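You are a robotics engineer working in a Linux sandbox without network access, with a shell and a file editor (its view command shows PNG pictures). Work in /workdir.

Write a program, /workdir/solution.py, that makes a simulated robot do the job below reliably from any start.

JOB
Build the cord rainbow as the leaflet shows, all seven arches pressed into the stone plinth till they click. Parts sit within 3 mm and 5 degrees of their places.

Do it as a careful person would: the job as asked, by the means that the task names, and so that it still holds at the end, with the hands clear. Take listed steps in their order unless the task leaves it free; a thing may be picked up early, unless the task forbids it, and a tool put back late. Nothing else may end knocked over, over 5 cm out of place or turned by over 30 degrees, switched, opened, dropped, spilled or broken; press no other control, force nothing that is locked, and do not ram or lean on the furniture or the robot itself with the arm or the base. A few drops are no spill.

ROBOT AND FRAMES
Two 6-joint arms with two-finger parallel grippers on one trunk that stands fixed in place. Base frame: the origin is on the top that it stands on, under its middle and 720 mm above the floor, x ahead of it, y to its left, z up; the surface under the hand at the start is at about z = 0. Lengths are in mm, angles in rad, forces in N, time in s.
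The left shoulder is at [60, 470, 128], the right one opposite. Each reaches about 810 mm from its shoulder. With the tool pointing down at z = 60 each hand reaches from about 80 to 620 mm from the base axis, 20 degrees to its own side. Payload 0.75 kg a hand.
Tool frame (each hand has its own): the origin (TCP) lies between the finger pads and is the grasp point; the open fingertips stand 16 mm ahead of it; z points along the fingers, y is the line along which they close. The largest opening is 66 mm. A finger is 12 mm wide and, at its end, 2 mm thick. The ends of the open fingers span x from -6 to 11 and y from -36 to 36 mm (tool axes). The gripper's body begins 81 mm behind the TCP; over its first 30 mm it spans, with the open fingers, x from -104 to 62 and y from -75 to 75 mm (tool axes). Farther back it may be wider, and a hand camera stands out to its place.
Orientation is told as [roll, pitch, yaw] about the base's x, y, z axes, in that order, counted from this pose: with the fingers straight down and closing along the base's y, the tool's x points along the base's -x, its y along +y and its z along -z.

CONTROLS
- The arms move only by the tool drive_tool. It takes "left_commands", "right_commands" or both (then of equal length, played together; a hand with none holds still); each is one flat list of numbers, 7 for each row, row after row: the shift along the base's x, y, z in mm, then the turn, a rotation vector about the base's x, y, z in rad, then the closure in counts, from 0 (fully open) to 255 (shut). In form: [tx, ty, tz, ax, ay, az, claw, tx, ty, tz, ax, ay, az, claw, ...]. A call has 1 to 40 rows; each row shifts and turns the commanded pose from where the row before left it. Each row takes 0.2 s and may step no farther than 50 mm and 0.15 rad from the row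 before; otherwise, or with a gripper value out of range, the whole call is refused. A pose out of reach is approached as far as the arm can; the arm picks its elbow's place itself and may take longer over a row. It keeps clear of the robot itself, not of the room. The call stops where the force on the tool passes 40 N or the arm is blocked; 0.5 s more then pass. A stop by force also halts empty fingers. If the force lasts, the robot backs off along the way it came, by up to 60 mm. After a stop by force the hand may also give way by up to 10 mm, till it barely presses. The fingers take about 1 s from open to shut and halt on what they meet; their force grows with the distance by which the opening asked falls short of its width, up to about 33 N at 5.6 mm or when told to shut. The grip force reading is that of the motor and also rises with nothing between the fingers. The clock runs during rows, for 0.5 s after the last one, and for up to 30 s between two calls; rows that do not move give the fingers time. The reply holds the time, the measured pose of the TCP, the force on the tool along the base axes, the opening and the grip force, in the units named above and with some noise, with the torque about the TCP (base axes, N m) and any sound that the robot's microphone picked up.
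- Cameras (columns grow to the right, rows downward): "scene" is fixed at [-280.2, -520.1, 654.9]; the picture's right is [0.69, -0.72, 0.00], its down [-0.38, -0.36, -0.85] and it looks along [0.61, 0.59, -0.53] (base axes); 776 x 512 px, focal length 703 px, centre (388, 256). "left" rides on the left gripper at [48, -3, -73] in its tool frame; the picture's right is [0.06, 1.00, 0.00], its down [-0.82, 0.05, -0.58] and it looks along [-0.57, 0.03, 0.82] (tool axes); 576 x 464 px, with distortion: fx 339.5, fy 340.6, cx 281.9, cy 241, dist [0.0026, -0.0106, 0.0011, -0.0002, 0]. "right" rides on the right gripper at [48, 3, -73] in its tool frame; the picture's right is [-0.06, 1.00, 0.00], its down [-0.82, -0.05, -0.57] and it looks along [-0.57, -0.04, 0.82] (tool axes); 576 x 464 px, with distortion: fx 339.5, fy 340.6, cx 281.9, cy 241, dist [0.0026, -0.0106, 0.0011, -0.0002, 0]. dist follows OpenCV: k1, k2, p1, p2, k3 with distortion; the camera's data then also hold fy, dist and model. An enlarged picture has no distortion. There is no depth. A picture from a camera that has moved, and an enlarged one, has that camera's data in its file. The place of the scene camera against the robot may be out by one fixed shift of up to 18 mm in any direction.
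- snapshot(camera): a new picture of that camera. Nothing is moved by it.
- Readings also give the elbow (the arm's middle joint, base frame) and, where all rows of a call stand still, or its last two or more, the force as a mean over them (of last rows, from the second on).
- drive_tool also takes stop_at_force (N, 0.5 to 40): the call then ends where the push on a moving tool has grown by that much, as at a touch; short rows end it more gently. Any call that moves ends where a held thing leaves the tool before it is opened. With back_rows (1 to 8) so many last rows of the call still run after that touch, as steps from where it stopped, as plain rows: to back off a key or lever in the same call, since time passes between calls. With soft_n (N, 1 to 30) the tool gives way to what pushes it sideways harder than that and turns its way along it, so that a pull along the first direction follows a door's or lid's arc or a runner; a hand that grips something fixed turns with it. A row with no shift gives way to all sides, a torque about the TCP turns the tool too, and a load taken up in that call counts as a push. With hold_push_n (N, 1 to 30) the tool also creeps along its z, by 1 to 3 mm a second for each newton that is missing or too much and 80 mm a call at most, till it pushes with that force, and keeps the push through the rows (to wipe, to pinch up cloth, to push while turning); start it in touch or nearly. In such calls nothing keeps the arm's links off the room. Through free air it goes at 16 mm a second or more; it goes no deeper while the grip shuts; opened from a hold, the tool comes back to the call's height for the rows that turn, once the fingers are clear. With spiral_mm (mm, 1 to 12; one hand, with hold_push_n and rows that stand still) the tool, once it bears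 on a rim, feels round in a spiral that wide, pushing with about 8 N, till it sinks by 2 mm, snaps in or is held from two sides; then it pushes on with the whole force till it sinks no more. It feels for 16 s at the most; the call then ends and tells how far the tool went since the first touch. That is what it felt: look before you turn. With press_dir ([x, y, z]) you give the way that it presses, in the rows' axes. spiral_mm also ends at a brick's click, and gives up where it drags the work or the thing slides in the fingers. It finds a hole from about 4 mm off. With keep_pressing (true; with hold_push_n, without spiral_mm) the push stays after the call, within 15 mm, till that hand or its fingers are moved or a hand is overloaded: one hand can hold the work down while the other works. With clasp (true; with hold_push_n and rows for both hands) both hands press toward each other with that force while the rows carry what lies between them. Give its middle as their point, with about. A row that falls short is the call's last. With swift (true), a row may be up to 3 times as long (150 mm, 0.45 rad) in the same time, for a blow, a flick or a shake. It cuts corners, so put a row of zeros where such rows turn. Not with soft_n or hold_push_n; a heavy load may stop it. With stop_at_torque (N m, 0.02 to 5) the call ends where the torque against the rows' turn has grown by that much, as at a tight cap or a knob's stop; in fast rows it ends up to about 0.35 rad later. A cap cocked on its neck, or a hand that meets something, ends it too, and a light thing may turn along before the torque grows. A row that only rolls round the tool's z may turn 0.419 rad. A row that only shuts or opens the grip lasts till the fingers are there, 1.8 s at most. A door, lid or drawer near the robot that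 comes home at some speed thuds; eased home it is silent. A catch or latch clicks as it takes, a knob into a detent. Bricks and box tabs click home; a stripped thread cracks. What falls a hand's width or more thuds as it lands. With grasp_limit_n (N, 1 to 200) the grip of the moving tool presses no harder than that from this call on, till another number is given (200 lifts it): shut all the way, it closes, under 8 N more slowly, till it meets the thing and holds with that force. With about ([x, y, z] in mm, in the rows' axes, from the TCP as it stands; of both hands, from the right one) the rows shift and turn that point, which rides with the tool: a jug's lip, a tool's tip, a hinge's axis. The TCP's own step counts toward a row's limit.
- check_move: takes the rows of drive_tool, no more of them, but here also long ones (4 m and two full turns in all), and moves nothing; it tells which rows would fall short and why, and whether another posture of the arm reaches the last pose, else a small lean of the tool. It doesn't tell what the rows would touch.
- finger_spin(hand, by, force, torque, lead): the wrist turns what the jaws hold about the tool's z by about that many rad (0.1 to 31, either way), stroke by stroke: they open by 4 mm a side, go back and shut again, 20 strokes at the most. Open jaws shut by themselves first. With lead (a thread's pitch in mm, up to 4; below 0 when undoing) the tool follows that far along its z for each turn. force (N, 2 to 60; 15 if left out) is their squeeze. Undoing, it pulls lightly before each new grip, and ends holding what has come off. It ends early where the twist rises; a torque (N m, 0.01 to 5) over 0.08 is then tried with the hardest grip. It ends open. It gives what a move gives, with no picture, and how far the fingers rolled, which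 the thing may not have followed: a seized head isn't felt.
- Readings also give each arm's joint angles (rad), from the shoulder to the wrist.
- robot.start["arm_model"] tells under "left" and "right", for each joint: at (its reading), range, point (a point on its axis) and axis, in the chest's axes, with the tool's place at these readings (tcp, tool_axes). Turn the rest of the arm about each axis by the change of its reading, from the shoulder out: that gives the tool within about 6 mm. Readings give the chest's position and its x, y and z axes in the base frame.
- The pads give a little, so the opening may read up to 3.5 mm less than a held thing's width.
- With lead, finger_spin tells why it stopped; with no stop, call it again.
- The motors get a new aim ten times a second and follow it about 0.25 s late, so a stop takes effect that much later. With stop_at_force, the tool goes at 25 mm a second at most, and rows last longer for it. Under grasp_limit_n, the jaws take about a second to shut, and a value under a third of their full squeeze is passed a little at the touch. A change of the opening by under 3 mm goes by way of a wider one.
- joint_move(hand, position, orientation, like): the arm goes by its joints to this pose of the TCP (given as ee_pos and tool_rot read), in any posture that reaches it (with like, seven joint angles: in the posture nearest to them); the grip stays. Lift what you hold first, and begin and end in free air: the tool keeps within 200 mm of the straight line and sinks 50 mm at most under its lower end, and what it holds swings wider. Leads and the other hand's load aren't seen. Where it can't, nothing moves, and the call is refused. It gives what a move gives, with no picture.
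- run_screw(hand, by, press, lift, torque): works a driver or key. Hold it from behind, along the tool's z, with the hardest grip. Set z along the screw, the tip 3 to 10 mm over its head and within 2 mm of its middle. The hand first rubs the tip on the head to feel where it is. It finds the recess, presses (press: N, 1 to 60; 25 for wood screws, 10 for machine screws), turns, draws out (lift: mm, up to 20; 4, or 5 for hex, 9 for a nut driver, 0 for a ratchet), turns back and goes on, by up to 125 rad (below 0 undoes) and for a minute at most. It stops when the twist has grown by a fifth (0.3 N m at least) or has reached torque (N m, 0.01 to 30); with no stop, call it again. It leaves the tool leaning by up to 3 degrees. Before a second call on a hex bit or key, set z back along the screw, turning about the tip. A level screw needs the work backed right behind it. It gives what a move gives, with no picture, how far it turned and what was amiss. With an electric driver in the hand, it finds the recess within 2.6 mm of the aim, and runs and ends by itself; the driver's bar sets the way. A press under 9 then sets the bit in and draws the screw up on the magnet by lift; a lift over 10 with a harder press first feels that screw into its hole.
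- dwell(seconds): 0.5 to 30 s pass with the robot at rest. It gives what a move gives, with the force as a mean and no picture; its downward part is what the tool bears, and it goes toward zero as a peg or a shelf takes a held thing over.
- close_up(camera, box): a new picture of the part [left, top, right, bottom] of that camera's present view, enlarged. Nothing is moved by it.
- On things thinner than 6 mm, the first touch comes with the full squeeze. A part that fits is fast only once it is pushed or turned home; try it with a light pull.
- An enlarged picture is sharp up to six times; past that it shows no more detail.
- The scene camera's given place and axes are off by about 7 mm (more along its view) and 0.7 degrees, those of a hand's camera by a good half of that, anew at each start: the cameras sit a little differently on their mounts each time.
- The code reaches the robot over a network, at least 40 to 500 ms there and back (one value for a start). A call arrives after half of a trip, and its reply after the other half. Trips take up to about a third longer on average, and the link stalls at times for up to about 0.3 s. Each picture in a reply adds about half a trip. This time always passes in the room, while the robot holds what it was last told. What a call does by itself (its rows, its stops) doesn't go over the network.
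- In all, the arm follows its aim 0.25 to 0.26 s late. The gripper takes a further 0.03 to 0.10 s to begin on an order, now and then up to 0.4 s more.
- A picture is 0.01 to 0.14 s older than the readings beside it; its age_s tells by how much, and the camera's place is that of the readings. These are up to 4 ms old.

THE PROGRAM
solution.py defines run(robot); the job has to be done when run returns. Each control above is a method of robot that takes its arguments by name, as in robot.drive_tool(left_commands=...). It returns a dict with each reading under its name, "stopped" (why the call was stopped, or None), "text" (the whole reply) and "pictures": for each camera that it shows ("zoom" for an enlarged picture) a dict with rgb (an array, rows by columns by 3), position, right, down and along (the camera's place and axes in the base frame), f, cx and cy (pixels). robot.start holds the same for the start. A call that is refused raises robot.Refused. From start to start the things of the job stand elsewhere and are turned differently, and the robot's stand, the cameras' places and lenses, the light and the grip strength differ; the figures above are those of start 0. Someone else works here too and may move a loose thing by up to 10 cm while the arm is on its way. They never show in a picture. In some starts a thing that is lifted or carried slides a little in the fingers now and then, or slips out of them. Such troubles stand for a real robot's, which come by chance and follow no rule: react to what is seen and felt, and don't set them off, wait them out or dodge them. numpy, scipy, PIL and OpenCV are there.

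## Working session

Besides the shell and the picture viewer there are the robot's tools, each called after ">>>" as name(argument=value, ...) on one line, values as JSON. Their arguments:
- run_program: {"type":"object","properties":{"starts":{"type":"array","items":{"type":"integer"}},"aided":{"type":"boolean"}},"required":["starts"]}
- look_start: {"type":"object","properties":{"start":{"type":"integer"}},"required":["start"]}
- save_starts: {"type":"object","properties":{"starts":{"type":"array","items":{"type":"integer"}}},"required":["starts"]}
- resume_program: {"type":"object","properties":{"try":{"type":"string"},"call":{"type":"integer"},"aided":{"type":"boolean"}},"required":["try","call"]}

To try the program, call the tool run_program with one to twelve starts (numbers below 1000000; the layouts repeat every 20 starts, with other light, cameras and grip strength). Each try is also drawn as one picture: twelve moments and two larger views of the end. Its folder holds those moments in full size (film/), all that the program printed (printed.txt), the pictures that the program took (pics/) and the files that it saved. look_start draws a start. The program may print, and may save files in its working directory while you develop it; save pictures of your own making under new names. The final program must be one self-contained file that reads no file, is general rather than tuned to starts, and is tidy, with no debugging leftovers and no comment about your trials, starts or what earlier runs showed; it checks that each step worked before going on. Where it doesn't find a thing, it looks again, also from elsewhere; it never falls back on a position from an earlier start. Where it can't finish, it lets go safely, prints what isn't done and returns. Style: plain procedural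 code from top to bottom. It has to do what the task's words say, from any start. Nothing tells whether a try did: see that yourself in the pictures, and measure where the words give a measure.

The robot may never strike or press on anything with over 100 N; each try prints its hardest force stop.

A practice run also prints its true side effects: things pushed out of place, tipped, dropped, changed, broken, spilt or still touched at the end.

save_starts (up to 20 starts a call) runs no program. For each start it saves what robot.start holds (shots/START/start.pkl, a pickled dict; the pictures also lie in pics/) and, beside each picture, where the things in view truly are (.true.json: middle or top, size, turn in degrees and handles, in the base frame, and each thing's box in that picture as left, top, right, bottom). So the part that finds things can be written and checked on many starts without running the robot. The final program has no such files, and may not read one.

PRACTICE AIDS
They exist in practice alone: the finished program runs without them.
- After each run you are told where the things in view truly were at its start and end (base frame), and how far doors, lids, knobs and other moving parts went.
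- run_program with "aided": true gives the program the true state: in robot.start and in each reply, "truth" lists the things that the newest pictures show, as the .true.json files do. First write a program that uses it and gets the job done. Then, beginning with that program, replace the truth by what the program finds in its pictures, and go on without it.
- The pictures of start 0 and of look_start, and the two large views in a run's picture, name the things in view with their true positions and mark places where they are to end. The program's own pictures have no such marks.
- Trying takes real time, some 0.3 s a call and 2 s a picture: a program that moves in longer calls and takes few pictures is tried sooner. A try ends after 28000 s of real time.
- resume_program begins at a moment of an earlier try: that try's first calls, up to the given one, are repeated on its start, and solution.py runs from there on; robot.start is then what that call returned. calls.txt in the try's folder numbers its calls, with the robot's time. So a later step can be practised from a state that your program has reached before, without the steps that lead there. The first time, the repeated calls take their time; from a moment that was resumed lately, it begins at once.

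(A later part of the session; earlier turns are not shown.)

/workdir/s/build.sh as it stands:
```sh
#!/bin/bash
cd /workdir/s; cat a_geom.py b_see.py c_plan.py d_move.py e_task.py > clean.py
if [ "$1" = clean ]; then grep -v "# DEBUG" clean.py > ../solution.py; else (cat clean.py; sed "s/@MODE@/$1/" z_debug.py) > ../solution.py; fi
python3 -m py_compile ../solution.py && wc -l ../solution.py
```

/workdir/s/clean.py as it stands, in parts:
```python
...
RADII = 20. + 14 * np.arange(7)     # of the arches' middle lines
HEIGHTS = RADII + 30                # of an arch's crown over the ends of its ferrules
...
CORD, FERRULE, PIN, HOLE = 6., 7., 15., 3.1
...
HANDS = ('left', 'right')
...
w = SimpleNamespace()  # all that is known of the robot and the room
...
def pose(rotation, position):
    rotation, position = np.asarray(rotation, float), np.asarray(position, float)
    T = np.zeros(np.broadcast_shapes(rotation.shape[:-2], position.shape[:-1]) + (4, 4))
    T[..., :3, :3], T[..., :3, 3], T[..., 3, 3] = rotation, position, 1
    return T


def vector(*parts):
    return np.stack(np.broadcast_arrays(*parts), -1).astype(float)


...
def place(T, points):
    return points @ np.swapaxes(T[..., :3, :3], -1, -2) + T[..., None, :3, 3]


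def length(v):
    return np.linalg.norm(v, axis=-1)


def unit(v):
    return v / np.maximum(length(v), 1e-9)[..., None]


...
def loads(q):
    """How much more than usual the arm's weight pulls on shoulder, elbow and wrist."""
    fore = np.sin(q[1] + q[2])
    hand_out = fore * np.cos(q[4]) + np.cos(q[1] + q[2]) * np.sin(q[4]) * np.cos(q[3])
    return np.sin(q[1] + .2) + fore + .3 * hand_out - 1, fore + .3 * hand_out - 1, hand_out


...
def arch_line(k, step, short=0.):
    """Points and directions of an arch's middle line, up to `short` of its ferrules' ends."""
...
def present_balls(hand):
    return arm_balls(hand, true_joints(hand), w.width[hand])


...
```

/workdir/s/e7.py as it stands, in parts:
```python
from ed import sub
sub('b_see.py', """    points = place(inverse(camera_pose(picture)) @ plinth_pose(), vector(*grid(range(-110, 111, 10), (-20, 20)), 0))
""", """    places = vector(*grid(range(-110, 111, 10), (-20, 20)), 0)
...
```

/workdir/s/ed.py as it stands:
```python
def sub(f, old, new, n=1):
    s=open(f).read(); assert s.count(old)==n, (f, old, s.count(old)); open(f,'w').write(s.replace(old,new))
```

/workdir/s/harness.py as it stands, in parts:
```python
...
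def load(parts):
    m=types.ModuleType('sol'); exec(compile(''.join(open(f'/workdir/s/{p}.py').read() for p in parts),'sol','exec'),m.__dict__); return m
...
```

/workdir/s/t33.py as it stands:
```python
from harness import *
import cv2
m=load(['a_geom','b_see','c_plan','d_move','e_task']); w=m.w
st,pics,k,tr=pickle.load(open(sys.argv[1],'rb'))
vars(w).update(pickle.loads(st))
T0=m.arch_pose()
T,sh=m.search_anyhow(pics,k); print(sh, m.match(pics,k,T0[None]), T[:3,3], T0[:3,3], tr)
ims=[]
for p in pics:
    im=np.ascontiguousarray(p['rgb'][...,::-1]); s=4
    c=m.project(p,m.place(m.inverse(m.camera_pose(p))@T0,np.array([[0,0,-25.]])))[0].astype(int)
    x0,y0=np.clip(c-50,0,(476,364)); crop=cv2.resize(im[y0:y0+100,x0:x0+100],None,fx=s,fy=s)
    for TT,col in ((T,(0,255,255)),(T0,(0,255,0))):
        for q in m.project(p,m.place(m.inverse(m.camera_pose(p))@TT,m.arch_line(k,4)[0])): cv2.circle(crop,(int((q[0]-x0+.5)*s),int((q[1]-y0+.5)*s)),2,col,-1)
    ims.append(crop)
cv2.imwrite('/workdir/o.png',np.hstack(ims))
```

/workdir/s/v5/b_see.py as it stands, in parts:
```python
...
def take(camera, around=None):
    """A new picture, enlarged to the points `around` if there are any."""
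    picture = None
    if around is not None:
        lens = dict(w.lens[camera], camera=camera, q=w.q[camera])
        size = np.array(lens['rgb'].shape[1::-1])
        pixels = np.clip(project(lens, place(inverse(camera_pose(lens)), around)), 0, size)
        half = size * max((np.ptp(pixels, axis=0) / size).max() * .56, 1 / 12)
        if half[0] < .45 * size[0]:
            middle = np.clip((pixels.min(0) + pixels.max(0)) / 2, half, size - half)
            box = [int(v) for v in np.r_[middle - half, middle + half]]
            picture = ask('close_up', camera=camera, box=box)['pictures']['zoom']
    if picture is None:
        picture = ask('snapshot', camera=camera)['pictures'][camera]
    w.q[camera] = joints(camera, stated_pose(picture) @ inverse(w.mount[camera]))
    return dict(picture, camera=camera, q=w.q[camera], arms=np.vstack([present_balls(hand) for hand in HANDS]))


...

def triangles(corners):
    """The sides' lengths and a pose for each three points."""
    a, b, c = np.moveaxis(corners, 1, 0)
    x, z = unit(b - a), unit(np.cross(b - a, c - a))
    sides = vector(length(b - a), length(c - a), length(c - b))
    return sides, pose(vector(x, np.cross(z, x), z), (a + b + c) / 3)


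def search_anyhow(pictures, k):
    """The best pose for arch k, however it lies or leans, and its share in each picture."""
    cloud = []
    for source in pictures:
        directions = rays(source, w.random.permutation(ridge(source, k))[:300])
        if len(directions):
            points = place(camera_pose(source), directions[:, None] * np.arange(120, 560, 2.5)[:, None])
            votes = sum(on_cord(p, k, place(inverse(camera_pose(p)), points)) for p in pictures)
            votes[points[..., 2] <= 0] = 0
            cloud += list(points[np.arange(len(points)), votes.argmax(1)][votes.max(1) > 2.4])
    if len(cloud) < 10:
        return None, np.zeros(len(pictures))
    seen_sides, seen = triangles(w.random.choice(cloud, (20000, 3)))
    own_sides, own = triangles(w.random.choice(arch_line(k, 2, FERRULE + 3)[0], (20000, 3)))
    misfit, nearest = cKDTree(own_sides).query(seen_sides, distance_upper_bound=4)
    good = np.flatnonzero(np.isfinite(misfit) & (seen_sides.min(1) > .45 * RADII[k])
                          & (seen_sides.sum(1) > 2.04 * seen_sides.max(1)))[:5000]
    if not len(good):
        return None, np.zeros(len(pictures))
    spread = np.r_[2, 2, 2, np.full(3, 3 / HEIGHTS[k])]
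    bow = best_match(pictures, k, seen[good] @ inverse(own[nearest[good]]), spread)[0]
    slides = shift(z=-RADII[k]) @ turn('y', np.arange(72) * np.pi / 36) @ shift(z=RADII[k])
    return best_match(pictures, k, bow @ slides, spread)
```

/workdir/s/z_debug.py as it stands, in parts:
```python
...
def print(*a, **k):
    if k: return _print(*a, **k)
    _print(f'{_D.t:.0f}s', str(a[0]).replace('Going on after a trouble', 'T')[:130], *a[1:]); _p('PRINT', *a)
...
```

View /workdir/o.png

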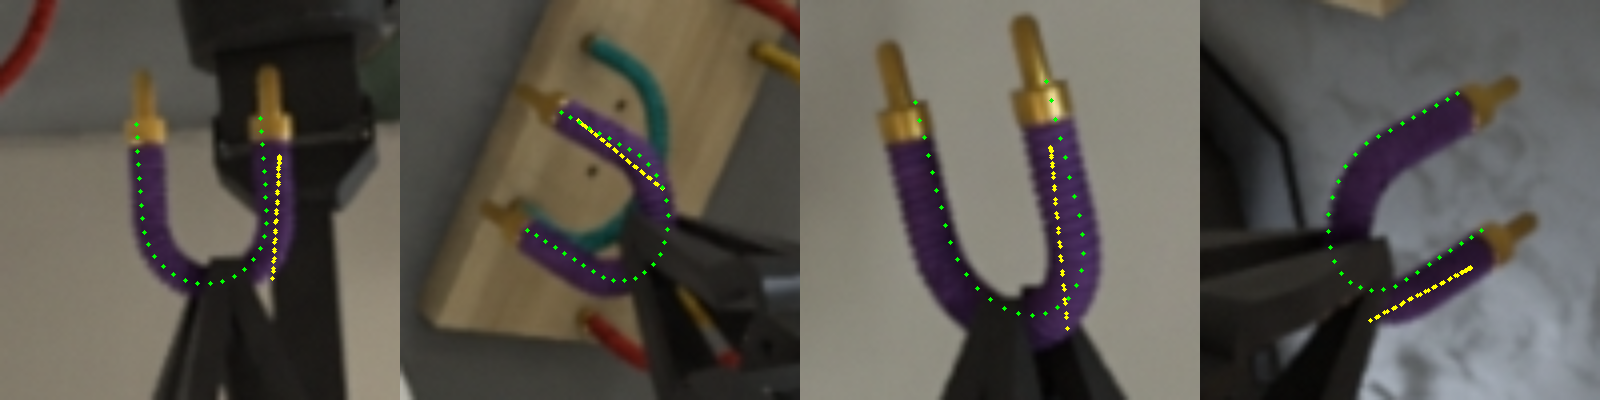

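```bash
cd /workdir/s; cat > e11.py <<'EOF'
from ed import sub
sub('b_see.py','''def triangles(corners):
    """The sides' lengths and a pose for each three points."""
    a, b, c = np.moveaxis(corners, 1, 0)
    x, z = unit(b - a), unit(np.cross(b - a, c - a))
    sides = vector(length(b - a), length(c - a), length(c - b))
    return sides, pose(vector(x, np.cross(z, x), z), (a + b + c) / 3)
''','''def triangles(points, least):
    """Triangles drawn from these points, neither flat nor small: their sides' lengths and their poses."""
    a, b, c = w.random.choice(points, (3, 20000))
    x, z = unit(b - a), unit(np.cross(b - a, c - a))
    sides = vector(length(b - a), length(c - a), length(c - b))
    good = (sides.min(1) > least) & (sides.sum(1) > 2.04 * sides.max(1))
    return sides[good], pose(vector(x, np.cross(z, x), z), (a + b + c) / 3)[good]
''')
sub('b_see.py','''    seen_sides, seen = triangles(w.random.choice(cloud, (20000, 3)))
    own_sides, own = triangles(w.random.choice(arch_line(k, 2, FERRULE + 3)[0], (20000, 3)))
    misfit, nearest = cKDTree(own_sides).query(seen_sides, distance_upper_bound=4)
    good = np.flatnonzero(np.isfinite(misfit) & (seen_sides.min(1) > .45 * RADII[k])
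                          & (seen_sides.sum(1) > 2.04 * seen_sides.max(1)))[:5000]
''','''    seen_sides, seen = triangles(cloud, .45 * RADII[k])
    own_sides, own = triangles(arch_line(k, 2, FERRULE + 3)[0], .45 * RADII[k])
    misfit, nearest = cKDTree(own_sides).query(seen_sides, distance_upper_bound=4)
    good = np.flatnonzero(np.isfinite(misfit))[:5000]
''')
sub('b_see.py','''    return dict(picture, camera=camera, q=w.q[camera], arms=np.vstack([present_balls(hand) for hand in HANDS]))
''','''    arms = np.vstack([present_balls(hand) for hand in HANDS])
    return dict(picture, camera=camera, q=w.q[camera], arms=arms)
''')
EOF
python e11.py; python t33.py ../runs/027_start33/lying_54.pkl
cat > tall.py <<'EOF'
from harness import *
import glob,time
m=load(['a_geom','b_see','c_plan','d_move','e_task']); w=m.w
fs=sorted(glob.glob('/workdir/runs/02[2-7]*/lying_*.pkl')); n=0; bad=0
for f in fs:
    st,pics,k,tr=pickle.load(open(f,'rb'))
    if tr is None: continue
    vars(w).update(pickle.loads(st)); t=time.process_time()
    try: T,sh=m.search_anyhow(pics,k)
    except Exception as e: print(f,'EXC',e); continue
    n+=1
    mid=None if T is None else m.place(T,m.vector([0],0,-(m.HEIGHTS[k]+m.PIN-m.CORD)/2))[0]
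    d=np.inf if T is None else np.linalg.norm(mid-tr[:3])
    if d>6 or np.sort(sh)[-3:].mean()<.6: bad+=1; print(f[14:],k,w.holder,sh,f'{d:.1f}',tr)
print(n,bad)
EOF
python tall.py; python - <<'EOF'
import numpy as np
from scipy.spatial import cKDTree
print(cKDTree(np.random.rand(5,3)).query(np.zeros((0,3)),distance_upper_bound=4))
EOF
```

```text
[0.82 0.8  0.81 0.78] [[0.69 0.72 0.68 0.33]] [235.99  61.75 280.73] [237.62  68.73 279.71] [234.  63. 252.  -1.   9.]
023_start64/lying_256.pkl 6 None [0.96 0.96 0.79 0.98] 7.6 [324.  59.  98.  11.   0.]
023_start66/lying_286.pkl 5 None [0.64 0.96 0.81 0.  ] 6.3 [202. 166.  26. -16. 109.]
023_start68/lying_181.pkl 3 None [0.98 0.98 0.99 0.66] 8.2 [183. 182.  28.  32. 116.]
023_start68/lying_202.pkl 3 left [0.87 0.74 0.46 0.65] 6.9 [220. 117. 309. 121. 103.]
023_start68/lying_247.pkl 3 right [0.95 0.89 0.93 0.92] 7.9 [201. -83. 237.  -1.  32.]
023_start70/lying_161.pkl 3 None [0.97 0.15 0.99 0.6 ] 7.8 [ 333.  164.   45. -177.  141.]
023_start77/lying_95.pkl 1 None [0.96 0.96 0.99 0.99] 6.7 [241. -69.  62. -22.   0.]
024_start108/lying_151.pkl 2 None [0.99 0.94 0.97 0.98] 8.5 [375. 246.  27.  29.  80.]
024_start108/lying_171.pkl 2 left [0.87 0.78 0.84 0.75] 8.5 [232.  25. 293. 112.  97.]
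025_start128/lying_170.pkl 3 right [0.94 0.9  0.94 0.95] 8.3 [204. -81. 237.  -1.  32.]
25 10
(array([], dtype=float64), array([], dtype=int64))
```

```bash
cd /workdir/s; ./build.sh drop
```

```text
1804 ../solution.py
```

>>> run_program(starts=[118,120,121,122,123,124], aided=true)

```text
start 118: the program ran to its end; ended at 946 s after 451 calls; force stops 0; side effects: none; picture: runs/028_start118/film.png
truly, at the start (base frame, mm): stone plinth middle [295.0, -11.0, 17.0], turned -113.0 degrees; purple cord arch middle [303.0, 204.0, 43.0], turned -4.0 degrees; blue cord arch middle [336.0, -284.0, 50.0], turned 10.0 degrees; teal cord arch middle [299.0, 161.0, 57.0], turned -4.0 degrees; green cord arch middle [329.0, -240.0, 64.0], turned 10.0 degrees; yellow cord arch middle [309.0, 292.0, 71.0], turned -4.0 degrees; orange cord arch middle [321.0, -197.0, 78.0], turned 10.0 degrees; red cord arch middle [306.0, 248.0, 85.0], turned -4.0 degrees; arch rack middle [304.0, 226.0, 11.0], turned -94.0 degrees; arch rack middle [329.0, -240.0, 11.0], turned -80.0 degrees; spacer bead middle [260.0, -530.0, 8.0], turned 90.0 degrees; small fringe tier middle [410.0, -500.0, 18.0], turned -159.0 degrees; rainbow leaflet middle [610.0, -55.0, 133.0], turned -85.0 degrees; spacer bead middle [320.0, -565.0, 8.0], turned 90.0 degrees; spacer bead middle [255.0, -610.0, 8.0], turned 90.0 degrees; spacer bead middle [320.0, -650.0, 8.0], turned 90.0 degrees
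truly, at the end (base frame, mm): stone plinth middle [295.0, -11.0, 17.0], turned -113.0 degrees; purple cord arch middle [295.0, -11.0, 55.0], turned 67.0 degrees; blue cord arch middle [295.0, -11.0, 62.0], turned 67.0 degrees; teal cord arch middle [295.0, -11.0, 69.0], turned -113.0 degrees; green cord arch middle [295.0, -11.0, 76.0], turned 67.0 degrees; yellow cord arch middle [295.0, -11.0, 83.0], turned 67.0 degrees; orange cord arch middle [295.0, -11.0, 90.0], turned 67.0 degrees; red cord arch middle [295.0, -11.0, 97.0], turned -112.0 degrees; spacer bead middle [260.0, -530.0, 8.0], turned 90.0 degrees; spacer bead middle [320.0, -565.0, 8.0], turned 90.0 degrees; small fringe tier middle [410.0, -500.0, 18.0], turned -159.0 degrees; spacer bead middle [255.0, -610.0, 8.0], turned 90.0 degrees; arch rack middle [329.0, -241.0, 11.0], turned -80.0 degrees; arch rack middle [304.0, 226.0, 11.0], turned -94.0 degrees; spacer bead middle [320.0, -650.0, 8.0], turned 90.0 degrees; large fringe tier middle [440.0, -630.0, 22.0], turned 127.0 degrees
111s T: the purple arch slipped out.
185s T: the held purple arch could not be made out.
624s T: the red arch slipped out.
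709s T: the held red arch could not be made out.
740s T: the held red arch could not be made out.
793s T: the held red arch could not be measured.
824s T: the held red arch could not be made out.
END t=946 calls=451 cpu=64 seated=7 clicks=7

start 120: the program ran to its end; ended at 816 s after 409 calls; force stops 0; side effects: none; picture: runs/028_start120/film.png
truly, at the start (base frame, mm): stone plinth middle [223.0, -3.0, 17.0], turned -168.0 degrees; purple cord arch middle [242.0, 185.0, 43.0], turned 20.0 degrees; blue cord arch middle [327.0, -243.0, 50.0], turned 39.0 degrees; teal cord arch middle [257.0, 143.0, 57.0], turned 20.0 degrees; green cord arch middle [300.0, -209.0, 64.0], turned 39.0 degrees; yellow cord arch middle [212.0, 267.0, 71.0], turned 20.0 degrees; orange cord arch middle [272.0, -175.0, 78.0], turned 39.0 degrees; red cord arch middle [227.0, 226.0, 85.0], turned 20.0 degrees; small fringe tier middle [360.0, -450.0, 18.0], turned -159.0 degrees; large fringe tier middle [390.0, -580.0, 22.0], turned 127.0 degrees; tree leaflet middle [579.0, -490.0, 133.0], turned -90.0 degrees; arch rack middle [300.0, -209.0, 11.0], turned -51.0 degrees; arch rack middle [235.0, 205.0, 11.0], turned -70.0 degrees; rainbow leaflet middle [573.0, 145.0, 133.0], turned -93.0 degrees
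truly, at the end (base frame, mm): stone plinth middle [223.0, -3.0, 17.0], turned -168.0 degrees; purple cord arch middle [223.0, -3.0, 55.0], turned -168.0 degrees; blue cord arch middle [223.0, -3.0, 62.0], turned 12.0 degrees; teal cord arch middle [223.0, -3.0, 69.0], turned 12.0 degrees; green cord arch middle [223.0, -3.0, 76.0], turned 12.0 degrees; yellow cord arch middle [223.0, -3.0, 83.0], turned 12.0 degrees; orange cord arch middle [223.0, -3.0, 90.0], turned 12.0 degrees; red cord arch middle [223.0, -3.0, 97.0], turned -168.0 degrees; spacer bead middle [210.0, -480.0, 8.0], turned 90.0 degrees; spacer bead middle [270.0, -515.0, 8.0], turned 90.0 degrees; small fringe tier middle [360.0, -450.0, 18.0], turned -159.0 degrees; spacer bead middle [205.0, -560.0, 8.0], turned 90.0 degrees; spacer bead middle [270.0, -600.0, 8.0], turned 90.0 degrees; large fringe tier middle [390.0, -580.0, 22.0], turned 127.0 degrees; arch rack middle [235.0, 205.0, 11.0], turned -70.0 degrees; arch rack middle [300.0, -209.0, 11.0], turned -51.0 degrees
172s T: the blue arch slipped out.
633s T: the red arch slipped out.
END t=816 calls=409 cpu=50 seated=7 clicks=7

start 121: the program ran to its end; ended at 1372 s after 602 calls; force stops 0; side effects: none; picture: runs/028_start121/film.png
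truly, at the start (base frame, mm): stone plinth middle [226.0, 35.0, 17.0], turned 9.0 degrees; purple cord arch middle [269.0, 312.0, 43.0], turned 23.0 degrees; blue cord arch middle [317.0, -254.0, 50.0], turned 16.0 degrees; teal cord arch middle [286.0, 271.0, 57.0], turned 23.0 degrees; green cord arch middle [305.0, -212.0, 64.0], turned 16.0 degrees; yellow cord arch middle [234.0, 392.0, 71.0], turned 23.0 degrees; orange cord arch middle [292.0, -170.0, 78.0], turned 16.0 degrees; red cord arch middle [251.0, 352.0, 85.0], turned 23.0 degrees; arch rack middle [260.0, 332.0, 11.0], turned -67.0 degrees; arch rack middle [305.0, -212.0, 11.0], turned -74.0 degrees; small fringe tier middle [360.0, -450.0, 18.0], turned -159.0 degrees; spacer bead middle [270.0, -515.0, 8.0], turned 90.0 degrees; tree leaflet middle [579.0, -490.0, 133.0], turned -90.0 degrees; spacer bead middle [205.0, -560.0, 8.0], turned 90.0 degrees; large fringe tier middle [390.0, -580.0, 22.0], turned 127.0 degrees; spacer bead middle [270.0, -600.0, 8.0], turned 90.0 degrees
truly, at the end (base frame, mm): stone plinth middle [226.0, 35.0, 17.0], turned 9.0 degrees; purple cord arch middle [226.0, 35.0, 55.0], turned -171.0 degrees; blue cord arch middle [226.0, 35.0, 62.0], turned 9.0 degrees; teal cord arch middle [226.0, 35.0, 69.0], turned 9.0 degrees; green cord arch middle [226.0, 35.0, 76.0], turned 9.0 degrees; yellow cord arch middle [226.0, 35.0, 83.0], turned -171.0 degrees; orange cord arch middle [226.0, 35.0, 90.0], turned 9.0 degrees; red cord arch middle [226.0, 35.0, 97.0], turned 9.0 degrees; spacer bead middle [210.0, -480.0, 8.0], turned 90.0 degrees; spacer bead middle [270.0, -515.0, 8.0], turned 90.0 degrees; arch rack middle [260.0, 332.0, 11.0], turned -67.0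 degrees; small fringe tier middle [360.0, -450.0, 18.0], turned -159.0 degrees; spacer bead middle [205.0, -560.0, 8.0], turned 90.0 degrees; spacer bead middle [270.0, -600.0, 8.0], turned 90.0 degrees; large fringe tier middle [390.0, -580.0, 22.0], turned 127.0 degrees; arch rack middle [304.0, -212.0, 11.0], turned -74.0 degrees
112s T: the purple arch slipped out.
537s T: the yellow arch slipped out.
725s T: the held yellow arch could not be measured.
778s T: the held yellow arch could not be measured.
940s T: the held yellow arch could not be measured.
1019s T: the held yellow arch could not be measured.
END t=1372 calls=602 cpu=100 seated=7 clicks=7

start 122: the program ran to its end; ended at 775 s after 348 calls; force stops 0; side effects: none; picture: runs/028_start122/film.png
truly, at the start (base frame, mm): stone plinth middle [226.0, 30.0, 17.0], turned -36.0 degrees; purple cord arch middle [268.0, 270.0, 43.0], turned 23.0 degrees; blue cord arch middle [305.0, -325.0, 50.0], turned -29.0 degrees; teal cord arch middle [285.0, 229.0, 57.0], turned 23.0 degrees; green cord arch middle [326.0, -286.0, 64.0], turned -29.0 degrees; yellow cord arch middle [233.0, 350.0, 71.0], turned 23.0 degrees; orange cord arch middle [347.0, -248.0, 78.0], turned -29.0 degrees; red cord arch middle [250.0, 310.0, 85.0], turned 23.0 degrees; arch rack middle [259.0, 290.0, 11.0], turned -67.0 degrees; spacer bead middle [260.0, -530.0, 8.0], turned 90.0 degrees; arch rack middle [326.0, -286.0, 11.0], turned -119.0 degrees; small fringe tier middle [410.0, -500.0, 18.0], turned -159.0 degrees; spacer bead middle [320.0, -565.0, 8.0], turned 90.0 degrees; spacer bead middle [255.0, -610.0, 8.0], turned 90.0 degrees; spacer bead middle [320.0, -650.0, 8.0], turned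 90.0 degrees; large fringe tier middle [440.0, -630.0, 22.0], turned 127.0 degrees
truly, at the end (base frame, mm): stone plinth middle [226.0, 30.0, 17.0], turned -36.0 degrees; purple cord arch middle [226.0, 30.0, 55.0], turned -37.0 degrees; blue cord arch middle [226.0, 30.0, 62.0], turned 143.0 degrees; teal cord arch middle [226.0, 30.0, 69.0], turned -36.0 degrees; green cord arch middle [226.0, 30.0, 76.0], turned -37.0 degrees; yellow cord arch middle [226.0, 30.0, 83.0], turned 143.0 degrees; orange cord arch middle [226.0, 30.0, 90.0], turned 143.0 degrees; red cord arch middle [226.0, 30.0, 97.0], turned -36.0 degrees; spacer bead middle [260.0, -530.0, 8.0], turned 90.0 degrees; arch rack middle [259.0, 290.0, 11.0], turned -67.0 degrees; spacer bead middle [320.0, -565.0, 8.0], turned 90.0 degrees; arch rack middle [326.0, -286.0, 11.0], turned -119.0 degrees; small fringe tier middle [410.0, -500.0, 18.0], turned -159.0 degrees; spacer bead middle [255.0, -610.0, 8.0], turned 90.0 degrees; spacer bead middle [320.0, -650.0, 8.0], turned 90.0 degrees; large fringe tier middle [440.0, -630.0, 22.0], turned 127.0 degrees
386s T: the yellow arch slipped out.
681s T: the red arch slipped out.
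END t=775 calls=348 cpu=48 seated=7 clicks=7

start 123: the program ran to its end; ended at 801 s after 401 calls; force stops 0; side effects: none; picture: runs/028_start123/film.png
truly, at the start (base frame, mm): stone plinth middle [233.0, 10.0, 17.0], turned 105.0 degrees; purple cord arch middle [286.0, 262.0, 43.0], turned -23.0 degrees; blue cord arch middle [235.0, -280.0, 50.0], turned 14.0 degrees; teal cord arch middle [268.0, 222.0, 57.0], turned -23.0 degrees; green cord arch middle [224.0, -238.0, 64.0], turned 14.0 degrees; yellow cord arch middle [320.0, 343.0, 71.0], turned -23.0 degrees; orange cord arch middle [213.0, -195.0, 78.0], turned 14.0 degrees; red cord arch middle [303.0, 302.0, 85.0], turned -23.0 degrees; small fringe tier middle [360.0, -500.0, 18.0], turned -159.0 degrees; spacer bead middle [270.0, -565.0, 8.0], turned 90.0 degrees; large fringe tier middle [390.0, -630.0, 22.0], turned 127.0 degrees; tree leaflet middle [579.0, -540.0, 133.0], turned -90.0 degrees; spacer bead middle [270.0, -650.0, 8.0], turned 90.0 degrees; arch rack middle [294.0, 282.0, 11.0], turned -113.0 degrees; arch rack middle [224.0, -238.0, 11.0], turned -76.0 degrees; tree stand middle [275.0, -800.0, 23.0], turned -90.0 degrees
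truly, at the end (base frame, mm): stone plinth middle [234.0, 10.0, 17.0], turned 105.0 degrees; purple cord arch middle [234.0, 10.0, 55.0], turned -76.0 degrees; blue cord arch middle [234.0, 10.0, 62.0], turned -76.0 degrees; teal cord arch middle [234.0, 10.0, 69.0], turned -75.0 degrees; green cord arch middle [234.0, 10.0, 76.0], turned 105.0 degrees; yellow cord arch middle [234.0, 10.0, 83.0], turned -75.0 degrees; orange cord arch middle [234.0, 10.0, 90.0], turned 104.0 degrees; red cord arch middle [234.0, 10.0, 97.0], turned -76.0 degrees; spacer bead middle [210.0, -530.0, 8.0], turned 90.0 degrees; small fringe tier middle [360.0, -500.0, 18.0], turned -159.0 degrees; spacer bead middle [270.0, -565.0, 8.0], turned 90.0 degrees; arch rack middle [294.0, 282.0, 11.0], turned -113.0 degrees; arch rack middle [224.0, -238.0, 11.0], turned -76.0 degrees; spacer bead middle [205.0, -610.0, 8.0], turned 90.0 degrees; spacer bead middle [270.0, -650.0, 8.0], turned 90.0 degrees; large fringe tier middle [390.0, -630.0, 22.0], turned 127.0 degrees
149s T: the blue arch slipped out.
391s T: the green arch slipped out.
450s T: the green arch slipped out.
END t=800 calls=401 cpu=55 seated=7 clicks=7

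start 124: the program ran to its end; ended at 913 s after 412 calls; force stops 0; side effects: none; picture: runs/028_start124/film.png
truly, at the start (base frame, mm): stone plinth middle [324.0, 58.0, 17.0], turned -169.0 degrees; purple cord arch middle [341.0, 227.0, 43.0], turned 5.0 degrees; blue cord arch middle [310.0, -165.0, 50.0], turned 3.0 degrees; teal cord arch middle [345.0, 183.0, 57.0], turned 5.0 degrees; green cord arch middle [308.0, -121.0, 64.0], turned 3.0 degrees; yellow cord arch middle [334.0, 315.0, 71.0], turned 5.0 degrees; orange cord arch middle [306.0, -77.0, 78.0], turned 3.0 degrees; red cord arch middle [337.0, 271.0, 85.0], turned 5.0 degrees; arch rack middle [339.0, 249.0, 11.0], turned -85.0 degrees; arch rack middle [308.0, -121.0, 11.0], turned -87.0 degrees; rainbow leaflet middle [585.0, 57.0, 133.0], turned -91.0 degrees; small fringe tier middle [410.0, -450.0, 18.0], turned -159.0 degrees
truly, at the end (base frame, mm): stone plinth middle [324.0, 59.0, 17.0], turned -169.0 degrees; purple cord arch middle [324.0, 59.0, 55.0], turned 11.0 degrees; blue cord arch middle [324.0, 59.0, 62.0], turned 11.0 degrees; teal cord arch middle [324.0, 59.0, 69.0], turned 11.0 degrees; green cord arch middle [324.0, 59.0, 76.0], turned 11.0 degrees; yellow cord arch middle [324.0, 59.0, 83.0], turned 11.0 degrees; orange cord arch middle [324.0, 59.0, 90.0], turned 11.0 degrees; red cord arch middle [324.0, 59.0, 97.0], turned 11.0 degrees; spacer bead middle [260.0, -480.0, 8.0], turned 90.0 degrees; spacer bead middle [320.0, -515.0, 8.0], turned 90.0 degrees; spacer bead middle [255.0, -560.0, 8.0], turned 90.0 degrees; small fringe tier middle [410.0, -450.0, 18.0], turned -159.0 degrees; spacer bead middle [320.0, -600.0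, 8.0], turned 90.0 degrees; arch rack middle [339.0, 249.0, 11.0], turned -85.0 degrees; large fringe tier middle [440.0, -580.0, 22.0], turned 127.0 degrees; tree stand middle [325.0, -750.0, 23.0], turned -90.0 degrees
105s T: the purple arch slipped out.
340s T: the blue arch slipped out.
END t=913 calls=412 cpu=51 seated=7 clicks=7
```

```bash
cd /workdir/runs; grep -B9 "could not be" 028_start118/log.txt | grep -v " go " | cut -c1-215; ls 028_start118 | tr '\n' ' '
```

```text
 185.0 #85 > locate 0
 185.0 #85 search_anyhow [53. 70. 49. 45.] [232.4  88.1 286.5] tilt 112 truth [242.  93. 283.  91.  89.]
 185.0 #85 track r  BAD ['arch'] arch:7/7/7 legs 2/2,0/0 sur2 dtips [0. 0. 0. 0. 0. 0.] held [15.7 41.1 17.3] [0. 0. 0.]
 185.0 #85 track r  ok arch:19/20/22 legs 4/6,0/0 sur4 dtips [-0.6 -4.9 -4.5 -0.7 -5.9 -7. ] held [14.  40.1 15.5] [ 7.4 -0.   3.9]
 185.0 #85 track r  BAD ['arch'] arch:1/1/1 legs 1/1,0/0 sur0 dtips [0. 0. 0. 0. 0. 0.] held [14.  40.1 15.5] [ 7.4 -0.   3.9]
 185.0 #85 track r  BAD ['arch'] arch:0/0/0 legs 0/0,0/0 sur0 dtips [0. 0. 0. 0. 0. 0.] held [14.  40.1 15.5] [ 7.4 -0.   3.9]
 185.0 #85 < locate False
 185.0 #85 PRINT Going on after a trouble: the held purple arch could not be made out.
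--
 709.3 #367 > locate 6
 709.3 #367 search_anyhow [80. 86. 60. 75.] [246.9   2.2 301.1] tilt 104 truth [ 253.   -1.  302. -146.  103.]
 709.3 #367 track l  BAD ['arch'] arch:56/56/95 legs 5/6,1/6 sur1 dtips [0. 0. 0. 0. 0. 0.] held [-42.2  14.7   7.2] [0. 0. 0.]
 709.3 #367 track l  BAD ['arch'] arch:79/79/96 legs 6/6,1/6 sur1 dtips [0. 0. 0. 0. 0. 0.] held [-42.2  14.7   7.2] [0. 0. 0.]
 709.3 #367 track l  BAD ['arch'] arch:29/29/98 legs 6/6,0/6 sur0 dtips [0. 0. 0. 0. 0. 0.] held [-42.2  14.7   7.2] [0. 0. 0.]
 709.3 #367 track l  BAD ['arch'] arch:28/28/97 legs 5/5,0/6 sur1 dtips [0. 0. 0. 0. 0. 0.] held [-42.2  14.7   7.2] [0. 0. 0.]
 709.3 #367 < locate False
 709.3 #367 PRINT Going on after a trouble: the held red arch could not be made out.
--
 740.5 #377 > locate 6
 740.5 #377 search_anyhow [87. 80. 83. 83.] [254.    3.7 300.1] tilt 102 truth [ 255.    3.  299. -145.  102.]
 740.5 #377 track l  ok arch:81/81/95 legs 2/6,2/6 sur0 dtips [0.8 1.1 0.4 0.9 1.4 0.8] held [-55.9  20.5   2.3] [ 0.2  0.1 -0.1]
 740.5 #377 track l  BAD ['arch'] arch:40/41/92 legs 4/6,5/6 sur3 dtips [0. 0. 0. 0. 0. 0.] held [-55.9  20.5   2.3] [ 0.2  0.1 -0.1]
 740.5 #377 track l  BAD ['arch'] arch:37/37/99 legs 1/6,4/6 sur3 dtips [0. 0. 0. 0. 0. 0.] held [-55.9  20.5   2.3] [ 0.2  0.1 -0.1]
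 740.5 #377 track l  BAD ['arch'] arch:39/39/98 legs 3/6,0/6 sur4 dtips [0. 0. 0. 0. 0. 0.] held [-55.9  20.5   2.3] [ 0.2  0.1 -0.1]
 740.5 #377 < locate False
 740.5 #377 PRINT Going on after a trouble: the held red arch could not be made out.
--
 775.3 #387 < locate True
 775.3 #387 > hand_over 6
 775.3 #387 > plan_hand_over
 775.3 #387 < plan_hand_over [ 1.3 -0.4  2.  -0.4  1.  -0.1] at [ 0.2 -0.7  9. ] z [ 30.8   7.8 -94.8]
 792.8 #391 track l  BAD ['arch'] arch:30/30/58 legs 0/0,0/6 sur2 dtips [0. 0. 0. 0. 0. 0.] held [-46.1  15.1   7.2] [-0.1 -2.3 -0.2]
 792.8 #391 track l  BAD ['arch'] arch:41/42/62 legs 0/0,0/6 sur1 dtips [0. 0. 0. 0. 0. 0.] held [-38.    9.8   7.9] [0. 0. 0.]
 792.8 #391 PRINT Going on after a trouble: the held red arch could not be measured.
--
 824.0 #401 > locate 6
 824.0 #401 search_anyhow [65. 84. 79. 84.] [249.    3.7 298.8] tilt 103 truth [ 255.    5.  298. -145.  102.]
 824.0 #401 track l  BAD ['arch'] arch:37/37/98 legs 5/6,0/6 sur0 dtips [0. 0. 0. 0. 0. 0.] held [-42.4  11.9   6.5] [0. 0. 0.]
 824.0 #401 track l  ok arch:60/60/95 legs 6/6,2/6 sur1 dtips [-0.9  2.9  2.3 -2.7 -0.3 -2.4] held [-43.3  12.5   6.8] [-0.2 -1.3  1.1]
 824.0 #401 track l  BAD ['arch'] arch:29/29/89 legs 0/0,0/6 sur9 dtips [0. 0. 0. 0. 0. 0.] held [-43.3  12.5   6.8] [-0.2 -1.3  1.1]
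 824.0 #401 track l  BAD ['arch'] arch:38/38/94 legs 6/6,0/6 sur4 dtips [0. 0. 0. 0. 0. 0.] held [-43.3  12.5   6.8] [-0.2 -1.3  1.1]
 824.0 #401 < locate False
 824.0 #401 PRINT Going on after a trouble: the held red arch could not be made out.
bad_367_10.pkl bad_367_10.png bad_367_11.pkl bad_367_11.png bad_367_8.pkl bad_367_8.png bad_367_9.pkl bad_367_9.png bad_36_1.pkl bad_36_1.png bad_377_12.pkl bad_377_12.png bad_377_13.pkl bad_377_13.png bad_377_14.pkl bad_377_14.png bad_85_2.pkl bad_85_2.png bad_85_3.pkl bad_85_3.png bad_85_4.pkl bad_85_4.png bad_95_5.pkl bad_95_5.png bad_95_6.pkl bad_95_6.png bad_99_7.pkl bad_99_7.png calls.txt film film.png lag.pkl log.txt lying_340.pkl lying_367.pkl lying_377.pkl lying_387.pkl lying_401.pkl lying_411.pkl lying_61.pkl lying_85.pkl lying_95.pkl pics printed.txt solution.py 
```

```bash
cd /workdir/runs; awk '$1>640 && $1<1060' 028_start121/log.txt | grep -E "PRINT|hand_over|BAD|search_any|find_held|insert|grasp " | cut -c1-200; ls 028_start121 | tr '\n' ' '
```

```text
 646.0 #289 > grasp right
 669.4 #304 < grasp True
 681.0 #307 > insert right 4
 696.8 #314 track l  BAD ['arch'] plinth:104/104/104 3:40/40/40 arch:46/46/68 legs 0/6,6/6 sur4 dtips [0. 0. 0. 0. 0. 0.] held [1.4 0.  8.8] [ 0.  -0.7  1.8]
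 696.8 #314 track l  BAD ['arch'] arch:45/45/68 legs 0/6,6/6 sur3 dtips [0. 0. 0. 0. 0. 0.] held [1.4 0.  8.8] [ 0.  -0.7  1.8]
 696.8 #314 track l  BAD ['arch'] arch:46/46/69 legs 0/6,6/6 sur0 dtips [0. 0. 0. 0. 0. 0.] held [1.  0.  9.9] [0. 0. 0.]
 708.9 #318 track l  BAD ['arch'] plinth:107/107/107 3:43/43/43 arch:59/59/70 legs 0/6,6/6 sur5 dtips [0. 0. 0. 0. 0. 0.] held [1.1 0.6 8.8] [ 0.  -0.   0.7]
 708.9 #318 track l  BAD ['arch'] arch:59/59/70 legs 0/6,6/6 sur3 dtips [0. 0. 0. 0. 0. 0.] held [1.1 0.6 8.8] [ 0.  -0.   0.7]
 708.9 #318 track l  BAD ['arch'] arch:60/60/71 legs 0/6,6/6 sur1 dtips [0. 0. 0. 0. 0. 0.] held [-2.4  1.   9.1] [0. 0. 0.]
 719.2 #322 track l  BAD ['arch'] plinth:106/106/106 3:43/43/43 arch:56/56/70 legs 0/6,6/6 sur4 dtips [0. 0. 0. 0. 0. 0.] held [0.2 0.8 8.5] [ 3.7 -1.   0.5]
 719.2 #322 track l  BAD ['arch'] arch:56/56/70 legs 0/6,6/6 sur2 dtips [0. 0. 0. 0. 0. 0.] held [0.2 0.8 8.5] [ 3.7 -1.   0.4]
 719.2 #322 track l  BAD ['arch'] arch:59/59/70 legs 0/6,6/6 sur0 dtips [0. 0. 0. 0. 0. 0.] held [-0.3  0.9  9.8] [0. 0. 0.]
 725.0 #323 PRINT Going on after a trouble: the held yellow arch could not be measured.
 725.0 #323 > find_held 4
 755.7 #333 search_anyhow [91. 88. 90. 94.] [251.6 -70.  222. ] tilt 7 truth [252. -70. 225.   0.   9.]
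 755.7 #333 > hand_over 4
 755.7 #333 > plan_hand_over
 755.7 #333 > plan_hand_over
 755.7 #333 < plan_hand_over [0.7 0.1 1.5 0.9 1.3 0.2] at [-68.3   8.7 -37.5] z [ 23.  -96.6 -11.9]
 778.4 #339 track l  BAD ['arch'] arch:54/54/73 legs 0/6,6/6 sur4 dtips [0. 0. 0. 0. 0. 0.] held [-3.6  0.5 10. ] [-0.8 -1.  -0.3]
 778.4 #339 track l  BAD ['arch'] arch:55/55/74 legs 0/6,6/6 sur0 dtips [0. 0. 0. 0. 0. 0.] held [-5.1 -0.6  9.8] [0. 0. 0.]
 778.4 #339 PRINT Going on after a trouble: the held yellow arch could not be measured.
 778.4 #339 > find_held 4
 814.1 #349 search_anyhow [82. 87. 91. 91.] [249.9 -66.7 222.3] tilt 10 truth [252. -66. 223.   0.   8.]
 814.1 #349 track l  BAD ['arch'] arch:48/48/70 legs 0/6,6/6 sur10 dtips [0. 0. 0. 0. 0. 0.] held [-1.7 -1.9  9.5] [-1.2  0.9  0.1]
 814.1 #349 > hand_over 4
 814.1 #349 > plan_hand_over
 814.1 #349 > plan_hand_over
 814.1 #349 < plan_hand_over [ 1.3 -0.   1.7 -0.6  0.7 -0.4] at [ 71.3  -6.4 -34.7] z [-62.4  70.7 -33.2]
 834.2 #355 > grasp left
 848.0 #364 < grasp True
 857.5 #367 > hand_over 4
 857.5 #367 > plan_hand_over
 857.5 #367 < plan_hand_over [-1.3 -0.1  1.6 -0.1  1.1  0.2] at [-4.7 -0.7  7.7] z [ 20.7   7.8 -97.5]
 871.8 #373 > grasp right
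 887.8 #384 < grasp True
 895.8 #387 > insert right 4
 912.1 #394 track l  BAD ['arch'] plinth:105/105/105 3:43/43/44 arch:53/53/68 legs 0/6,6/6 sur3 dtips [0. 0. 0. 0. 0. 0.] held [3.9 0.2 8. ] [-0.8 -0.6  2.3]
 912.1 #394 track l  BAD ['arch'] arch:53/53/68 legs 0/6,6/6 sur2 dtips [0. 0. 0. 0. 0. 0.] held [3.9 0.3 8. ] [-0.8 -0.6  2.3]
 912.1 #394 track l  BAD ['arch'] arch:54/54/69 legs 0/6,6/6 sur0 dtips [0. 0. 0. 0. 0. 0.] held [3.7 0.2 8.5] [0. 0. 0.]
 924.5 #398 track l  BAD ['arch'] plinth:101/101/101 3:43/43/43 arch:58/58/72 legs 0/6,6/6 sur3 dtips [0. 0. 0. 0. 0. 0.] held [3.3 0.1 8.3] [ 0.2 -0.5  0.1]
 924.5 #398 track l  BAD ['arch'] arch:57/57/72 legs 0/6,6/6 sur2 dtips [0. 0. 0. 0. 0. 0.] held [3.3 0.1 8.3] [ 0.2 -0.5  0.1]
 924.5 #398 track l  BAD ['arch'] arch:56/56/71 legs 0/6,6/6 sur1 dtips [0. 0. 0. 0. 0. 0.] held [1.5 0.2 7.6] [0. 0. 0.]
 935.1 #402 track l  BAD ['arch'] plinth:98/98/98 3:46/46/46 arch:55/55/70 legs 0/6,6/6 sur2 dtips [0. 0. 0. 0. 0. 0.] held [3.1 0.1 7.7] [-0.4  1.2  0.2]
 935.1 #402 track l  BAD ['arch'] arch:55/55/70 legs 0/6,6/6 sur1 dtips [0. 0. 0. 0. 0. 0.] held [3.1 0.1 7.7] [-0.4  1.2  0.2]
 935.1 #402 track l  BAD ['arch'] arch:54/54/70 legs 0/6,6/6 sur1 dtips [0. 0. 0. 0. 0. 0.] held [-0.2  0.1  7.7] [0. 0. 0.]
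 940.5 #403 PRINT Going on after a trouble: the held yellow arch could not be measured.
 940.5 #403 > find_held 4
 974.7 #413 search_anyhow [89. 90. 90. 94.] [250.1 -66.9 222.4] tilt 7 truth [249. -67. 226.   1.  11.]
 974.7 #413 track l  BAD ['arch'] arch:25/25/74 legs 3/6,2/6 sur4 dtips [0. 0. 0. 0. 0. 0.] held [-2.5  0.1 14.1] [-0.6  2.9 -0. ]
 974.7 #413 > insert right 4
 986.4 #417 track l  BAD ['arch'] plinth:105/105/105 3:43/43/43 arch:56/56/71 legs 0/6,6/6 sur9 dtips [0. 0. 0. 0. 0. 0.] held [-2.  -0.8 12.4] [-0.5  3.2 -0.3]
 986.4 #417 track l  BAD ['arch'] arch:56/56/71 legs 0/6,6/6 sur8 dtips [0. 0. 0. 0. 0. 0.] held [-2.  -0.8 12.4] [-0.6  3.2 -0.2]
 986.4 #417 track l  BAD ['arch'] arch:55/55/71 legs 0/6,6/6 sur1 dtips [0. 0. 0. 0. 0. 0.] held [-0.1 -1.  10.8] [0. 0. 0.]
 997.6 #421 track l  BAD ['arch'] plinth:109/109/109 3:43/43/43 arch:64/64/73 legs 0/6,6/6 sur7 dtips [0. 0. 0. 0. 0. 0.] held [ 0.9 -0.2 10.6] [ 2.   0.6 -0.1]
 997.6 #421 track l  BAD ['arch'] arch:64/64/73 legs 0/6,6/6 sur5 dtips [0. 0. 0. 0. 0. 0.] held [ 0.9 -0.3 10.6] [ 2.   0.6 -0.1]
 997.6 #421 track l  BAD ['arch'] arch:62/62/73 legs 0/6,6/6 sur1 dtips [0. 0. 0. 0. 0. 0.] held [ 1.1  0.  11.5] [0. 0. 0.]
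1007.6 #425 track l  BAD ['arch'] plinth:105/105/105 3:43/43/43 arch:60/60/72 legs 0/6,6/6 sur1 dtips [0. 0. 0. 0. 0. 0.] held [ 2.1  0.7 11.2] [1.3 0.4 0.5]
1007.6 #425 track l  BAD ['arch'] arch:60/60/72 legs 0/6,6/6 sur0 dtips [0. 0. 0. 0. 0. 0.] held [ 2.   0.7 11.2] [1.3 0.4 0.5]
1007.6 #425 track l  BAD ['arch'] arch:59/59/72 legs 0/6,6/6 sur1 dtips [0. 0. 0. 0. 0. 0.] held [-1.6  0.6 12. ] [0. 0. 0.]
1018.9 #428 PRINT Going on after a trouble: the held yellow arch could not be measured.
1018.9 #428 > find_held 4
1052.4 #438 search_anyhow [91. 89. 89. 96.] [249.9 -67.4 221.5] tilt 8 truth [250. -67. 224.   1.  10.]
1052.4 #438 track l  BAD ['arch'] arch:61/62/67 legs 6/6,1/6 sur3 dtips [0. 0. 0. 0. 0. 0.] held [-3.5  0.8 13.7] [ 0.4 -0.3 -0.9]
1052.4 #438 track l  BAD ['arch'] arch:16/16/73 legs 4/6,4/6 sur7 dtips [0. 0. 0. 0. 0. 0.] held [-3.5  0.8 13.7] [ 0.4 -0.3 -0.9]
1052.4 #438 > hand_over 4
1052.4 #438 > plan_hand_over
1052.4 #438 > plan_hand_over
1052.4 #438 < plan_hand_over [ 0.8 -0.   1.6  0.9  1.4  0.8] at [-68.3   8.7 -37.5] z [ 23.  -96.6 -11.9]
bad_314_3.pkl bad_314_3.png bad_314_4.pkl bad_314_4.png bad_314_5.pkl bad_314_5.png bad_318_6.pkl bad_318_6.png bad_318_7.pkl bad_318_7.png bad_318_8.pkl bad_318_8.png bad_322_10.pkl bad_322_10.png bad_322_11.pkl bad_322_11.png bad_322_9.pkl bad_322_9.png bad_339_12.pkl bad_339_12.png bad_339_13.pkl bad_339_13.png bad_349_14.pkl bad_349_14.png bad_77_1.pkl bad_77_1.png bad_77_2.pkl bad_77_2.png calls.txt film film.png lag.pkl log.txt lying_262.pkl lying_283.pkl lying_333.pkl lying_349.pkl lying_413.pkl lying_438.pkl lying_57.pkl lying_77.pkl pics printed.txt solution.py 
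```

```bash
cd /workdir/runs; python - <<'EOF'
import cv2,numpy as np,pickle
def raw(p): return np.ascontiguousarray(pickle.load(open(p,'rb'))[1]['rgb'][...,::-1])
a=[cv2.imread('028_start121/bad_318_6.png'),raw('028_start121/bad_318_6.pkl'),cv2.imread('028_start121/bad_339_12.png')]
b=[cv2.imread('028_start118/bad_367_8.png'),cv2.imread('028_start118/bad_367_10.png'),cv2.imread('028_start118/bad_377_13.png')]
r=lambda i: cv2.resize(i,(576,464))
cv2.imwrite('/workdir/o.png',np.vstack([np.hstack([r(i) for i in a]),np.hstack([r(i) for i in b])]))
EOF
```

```text
(no output)
```

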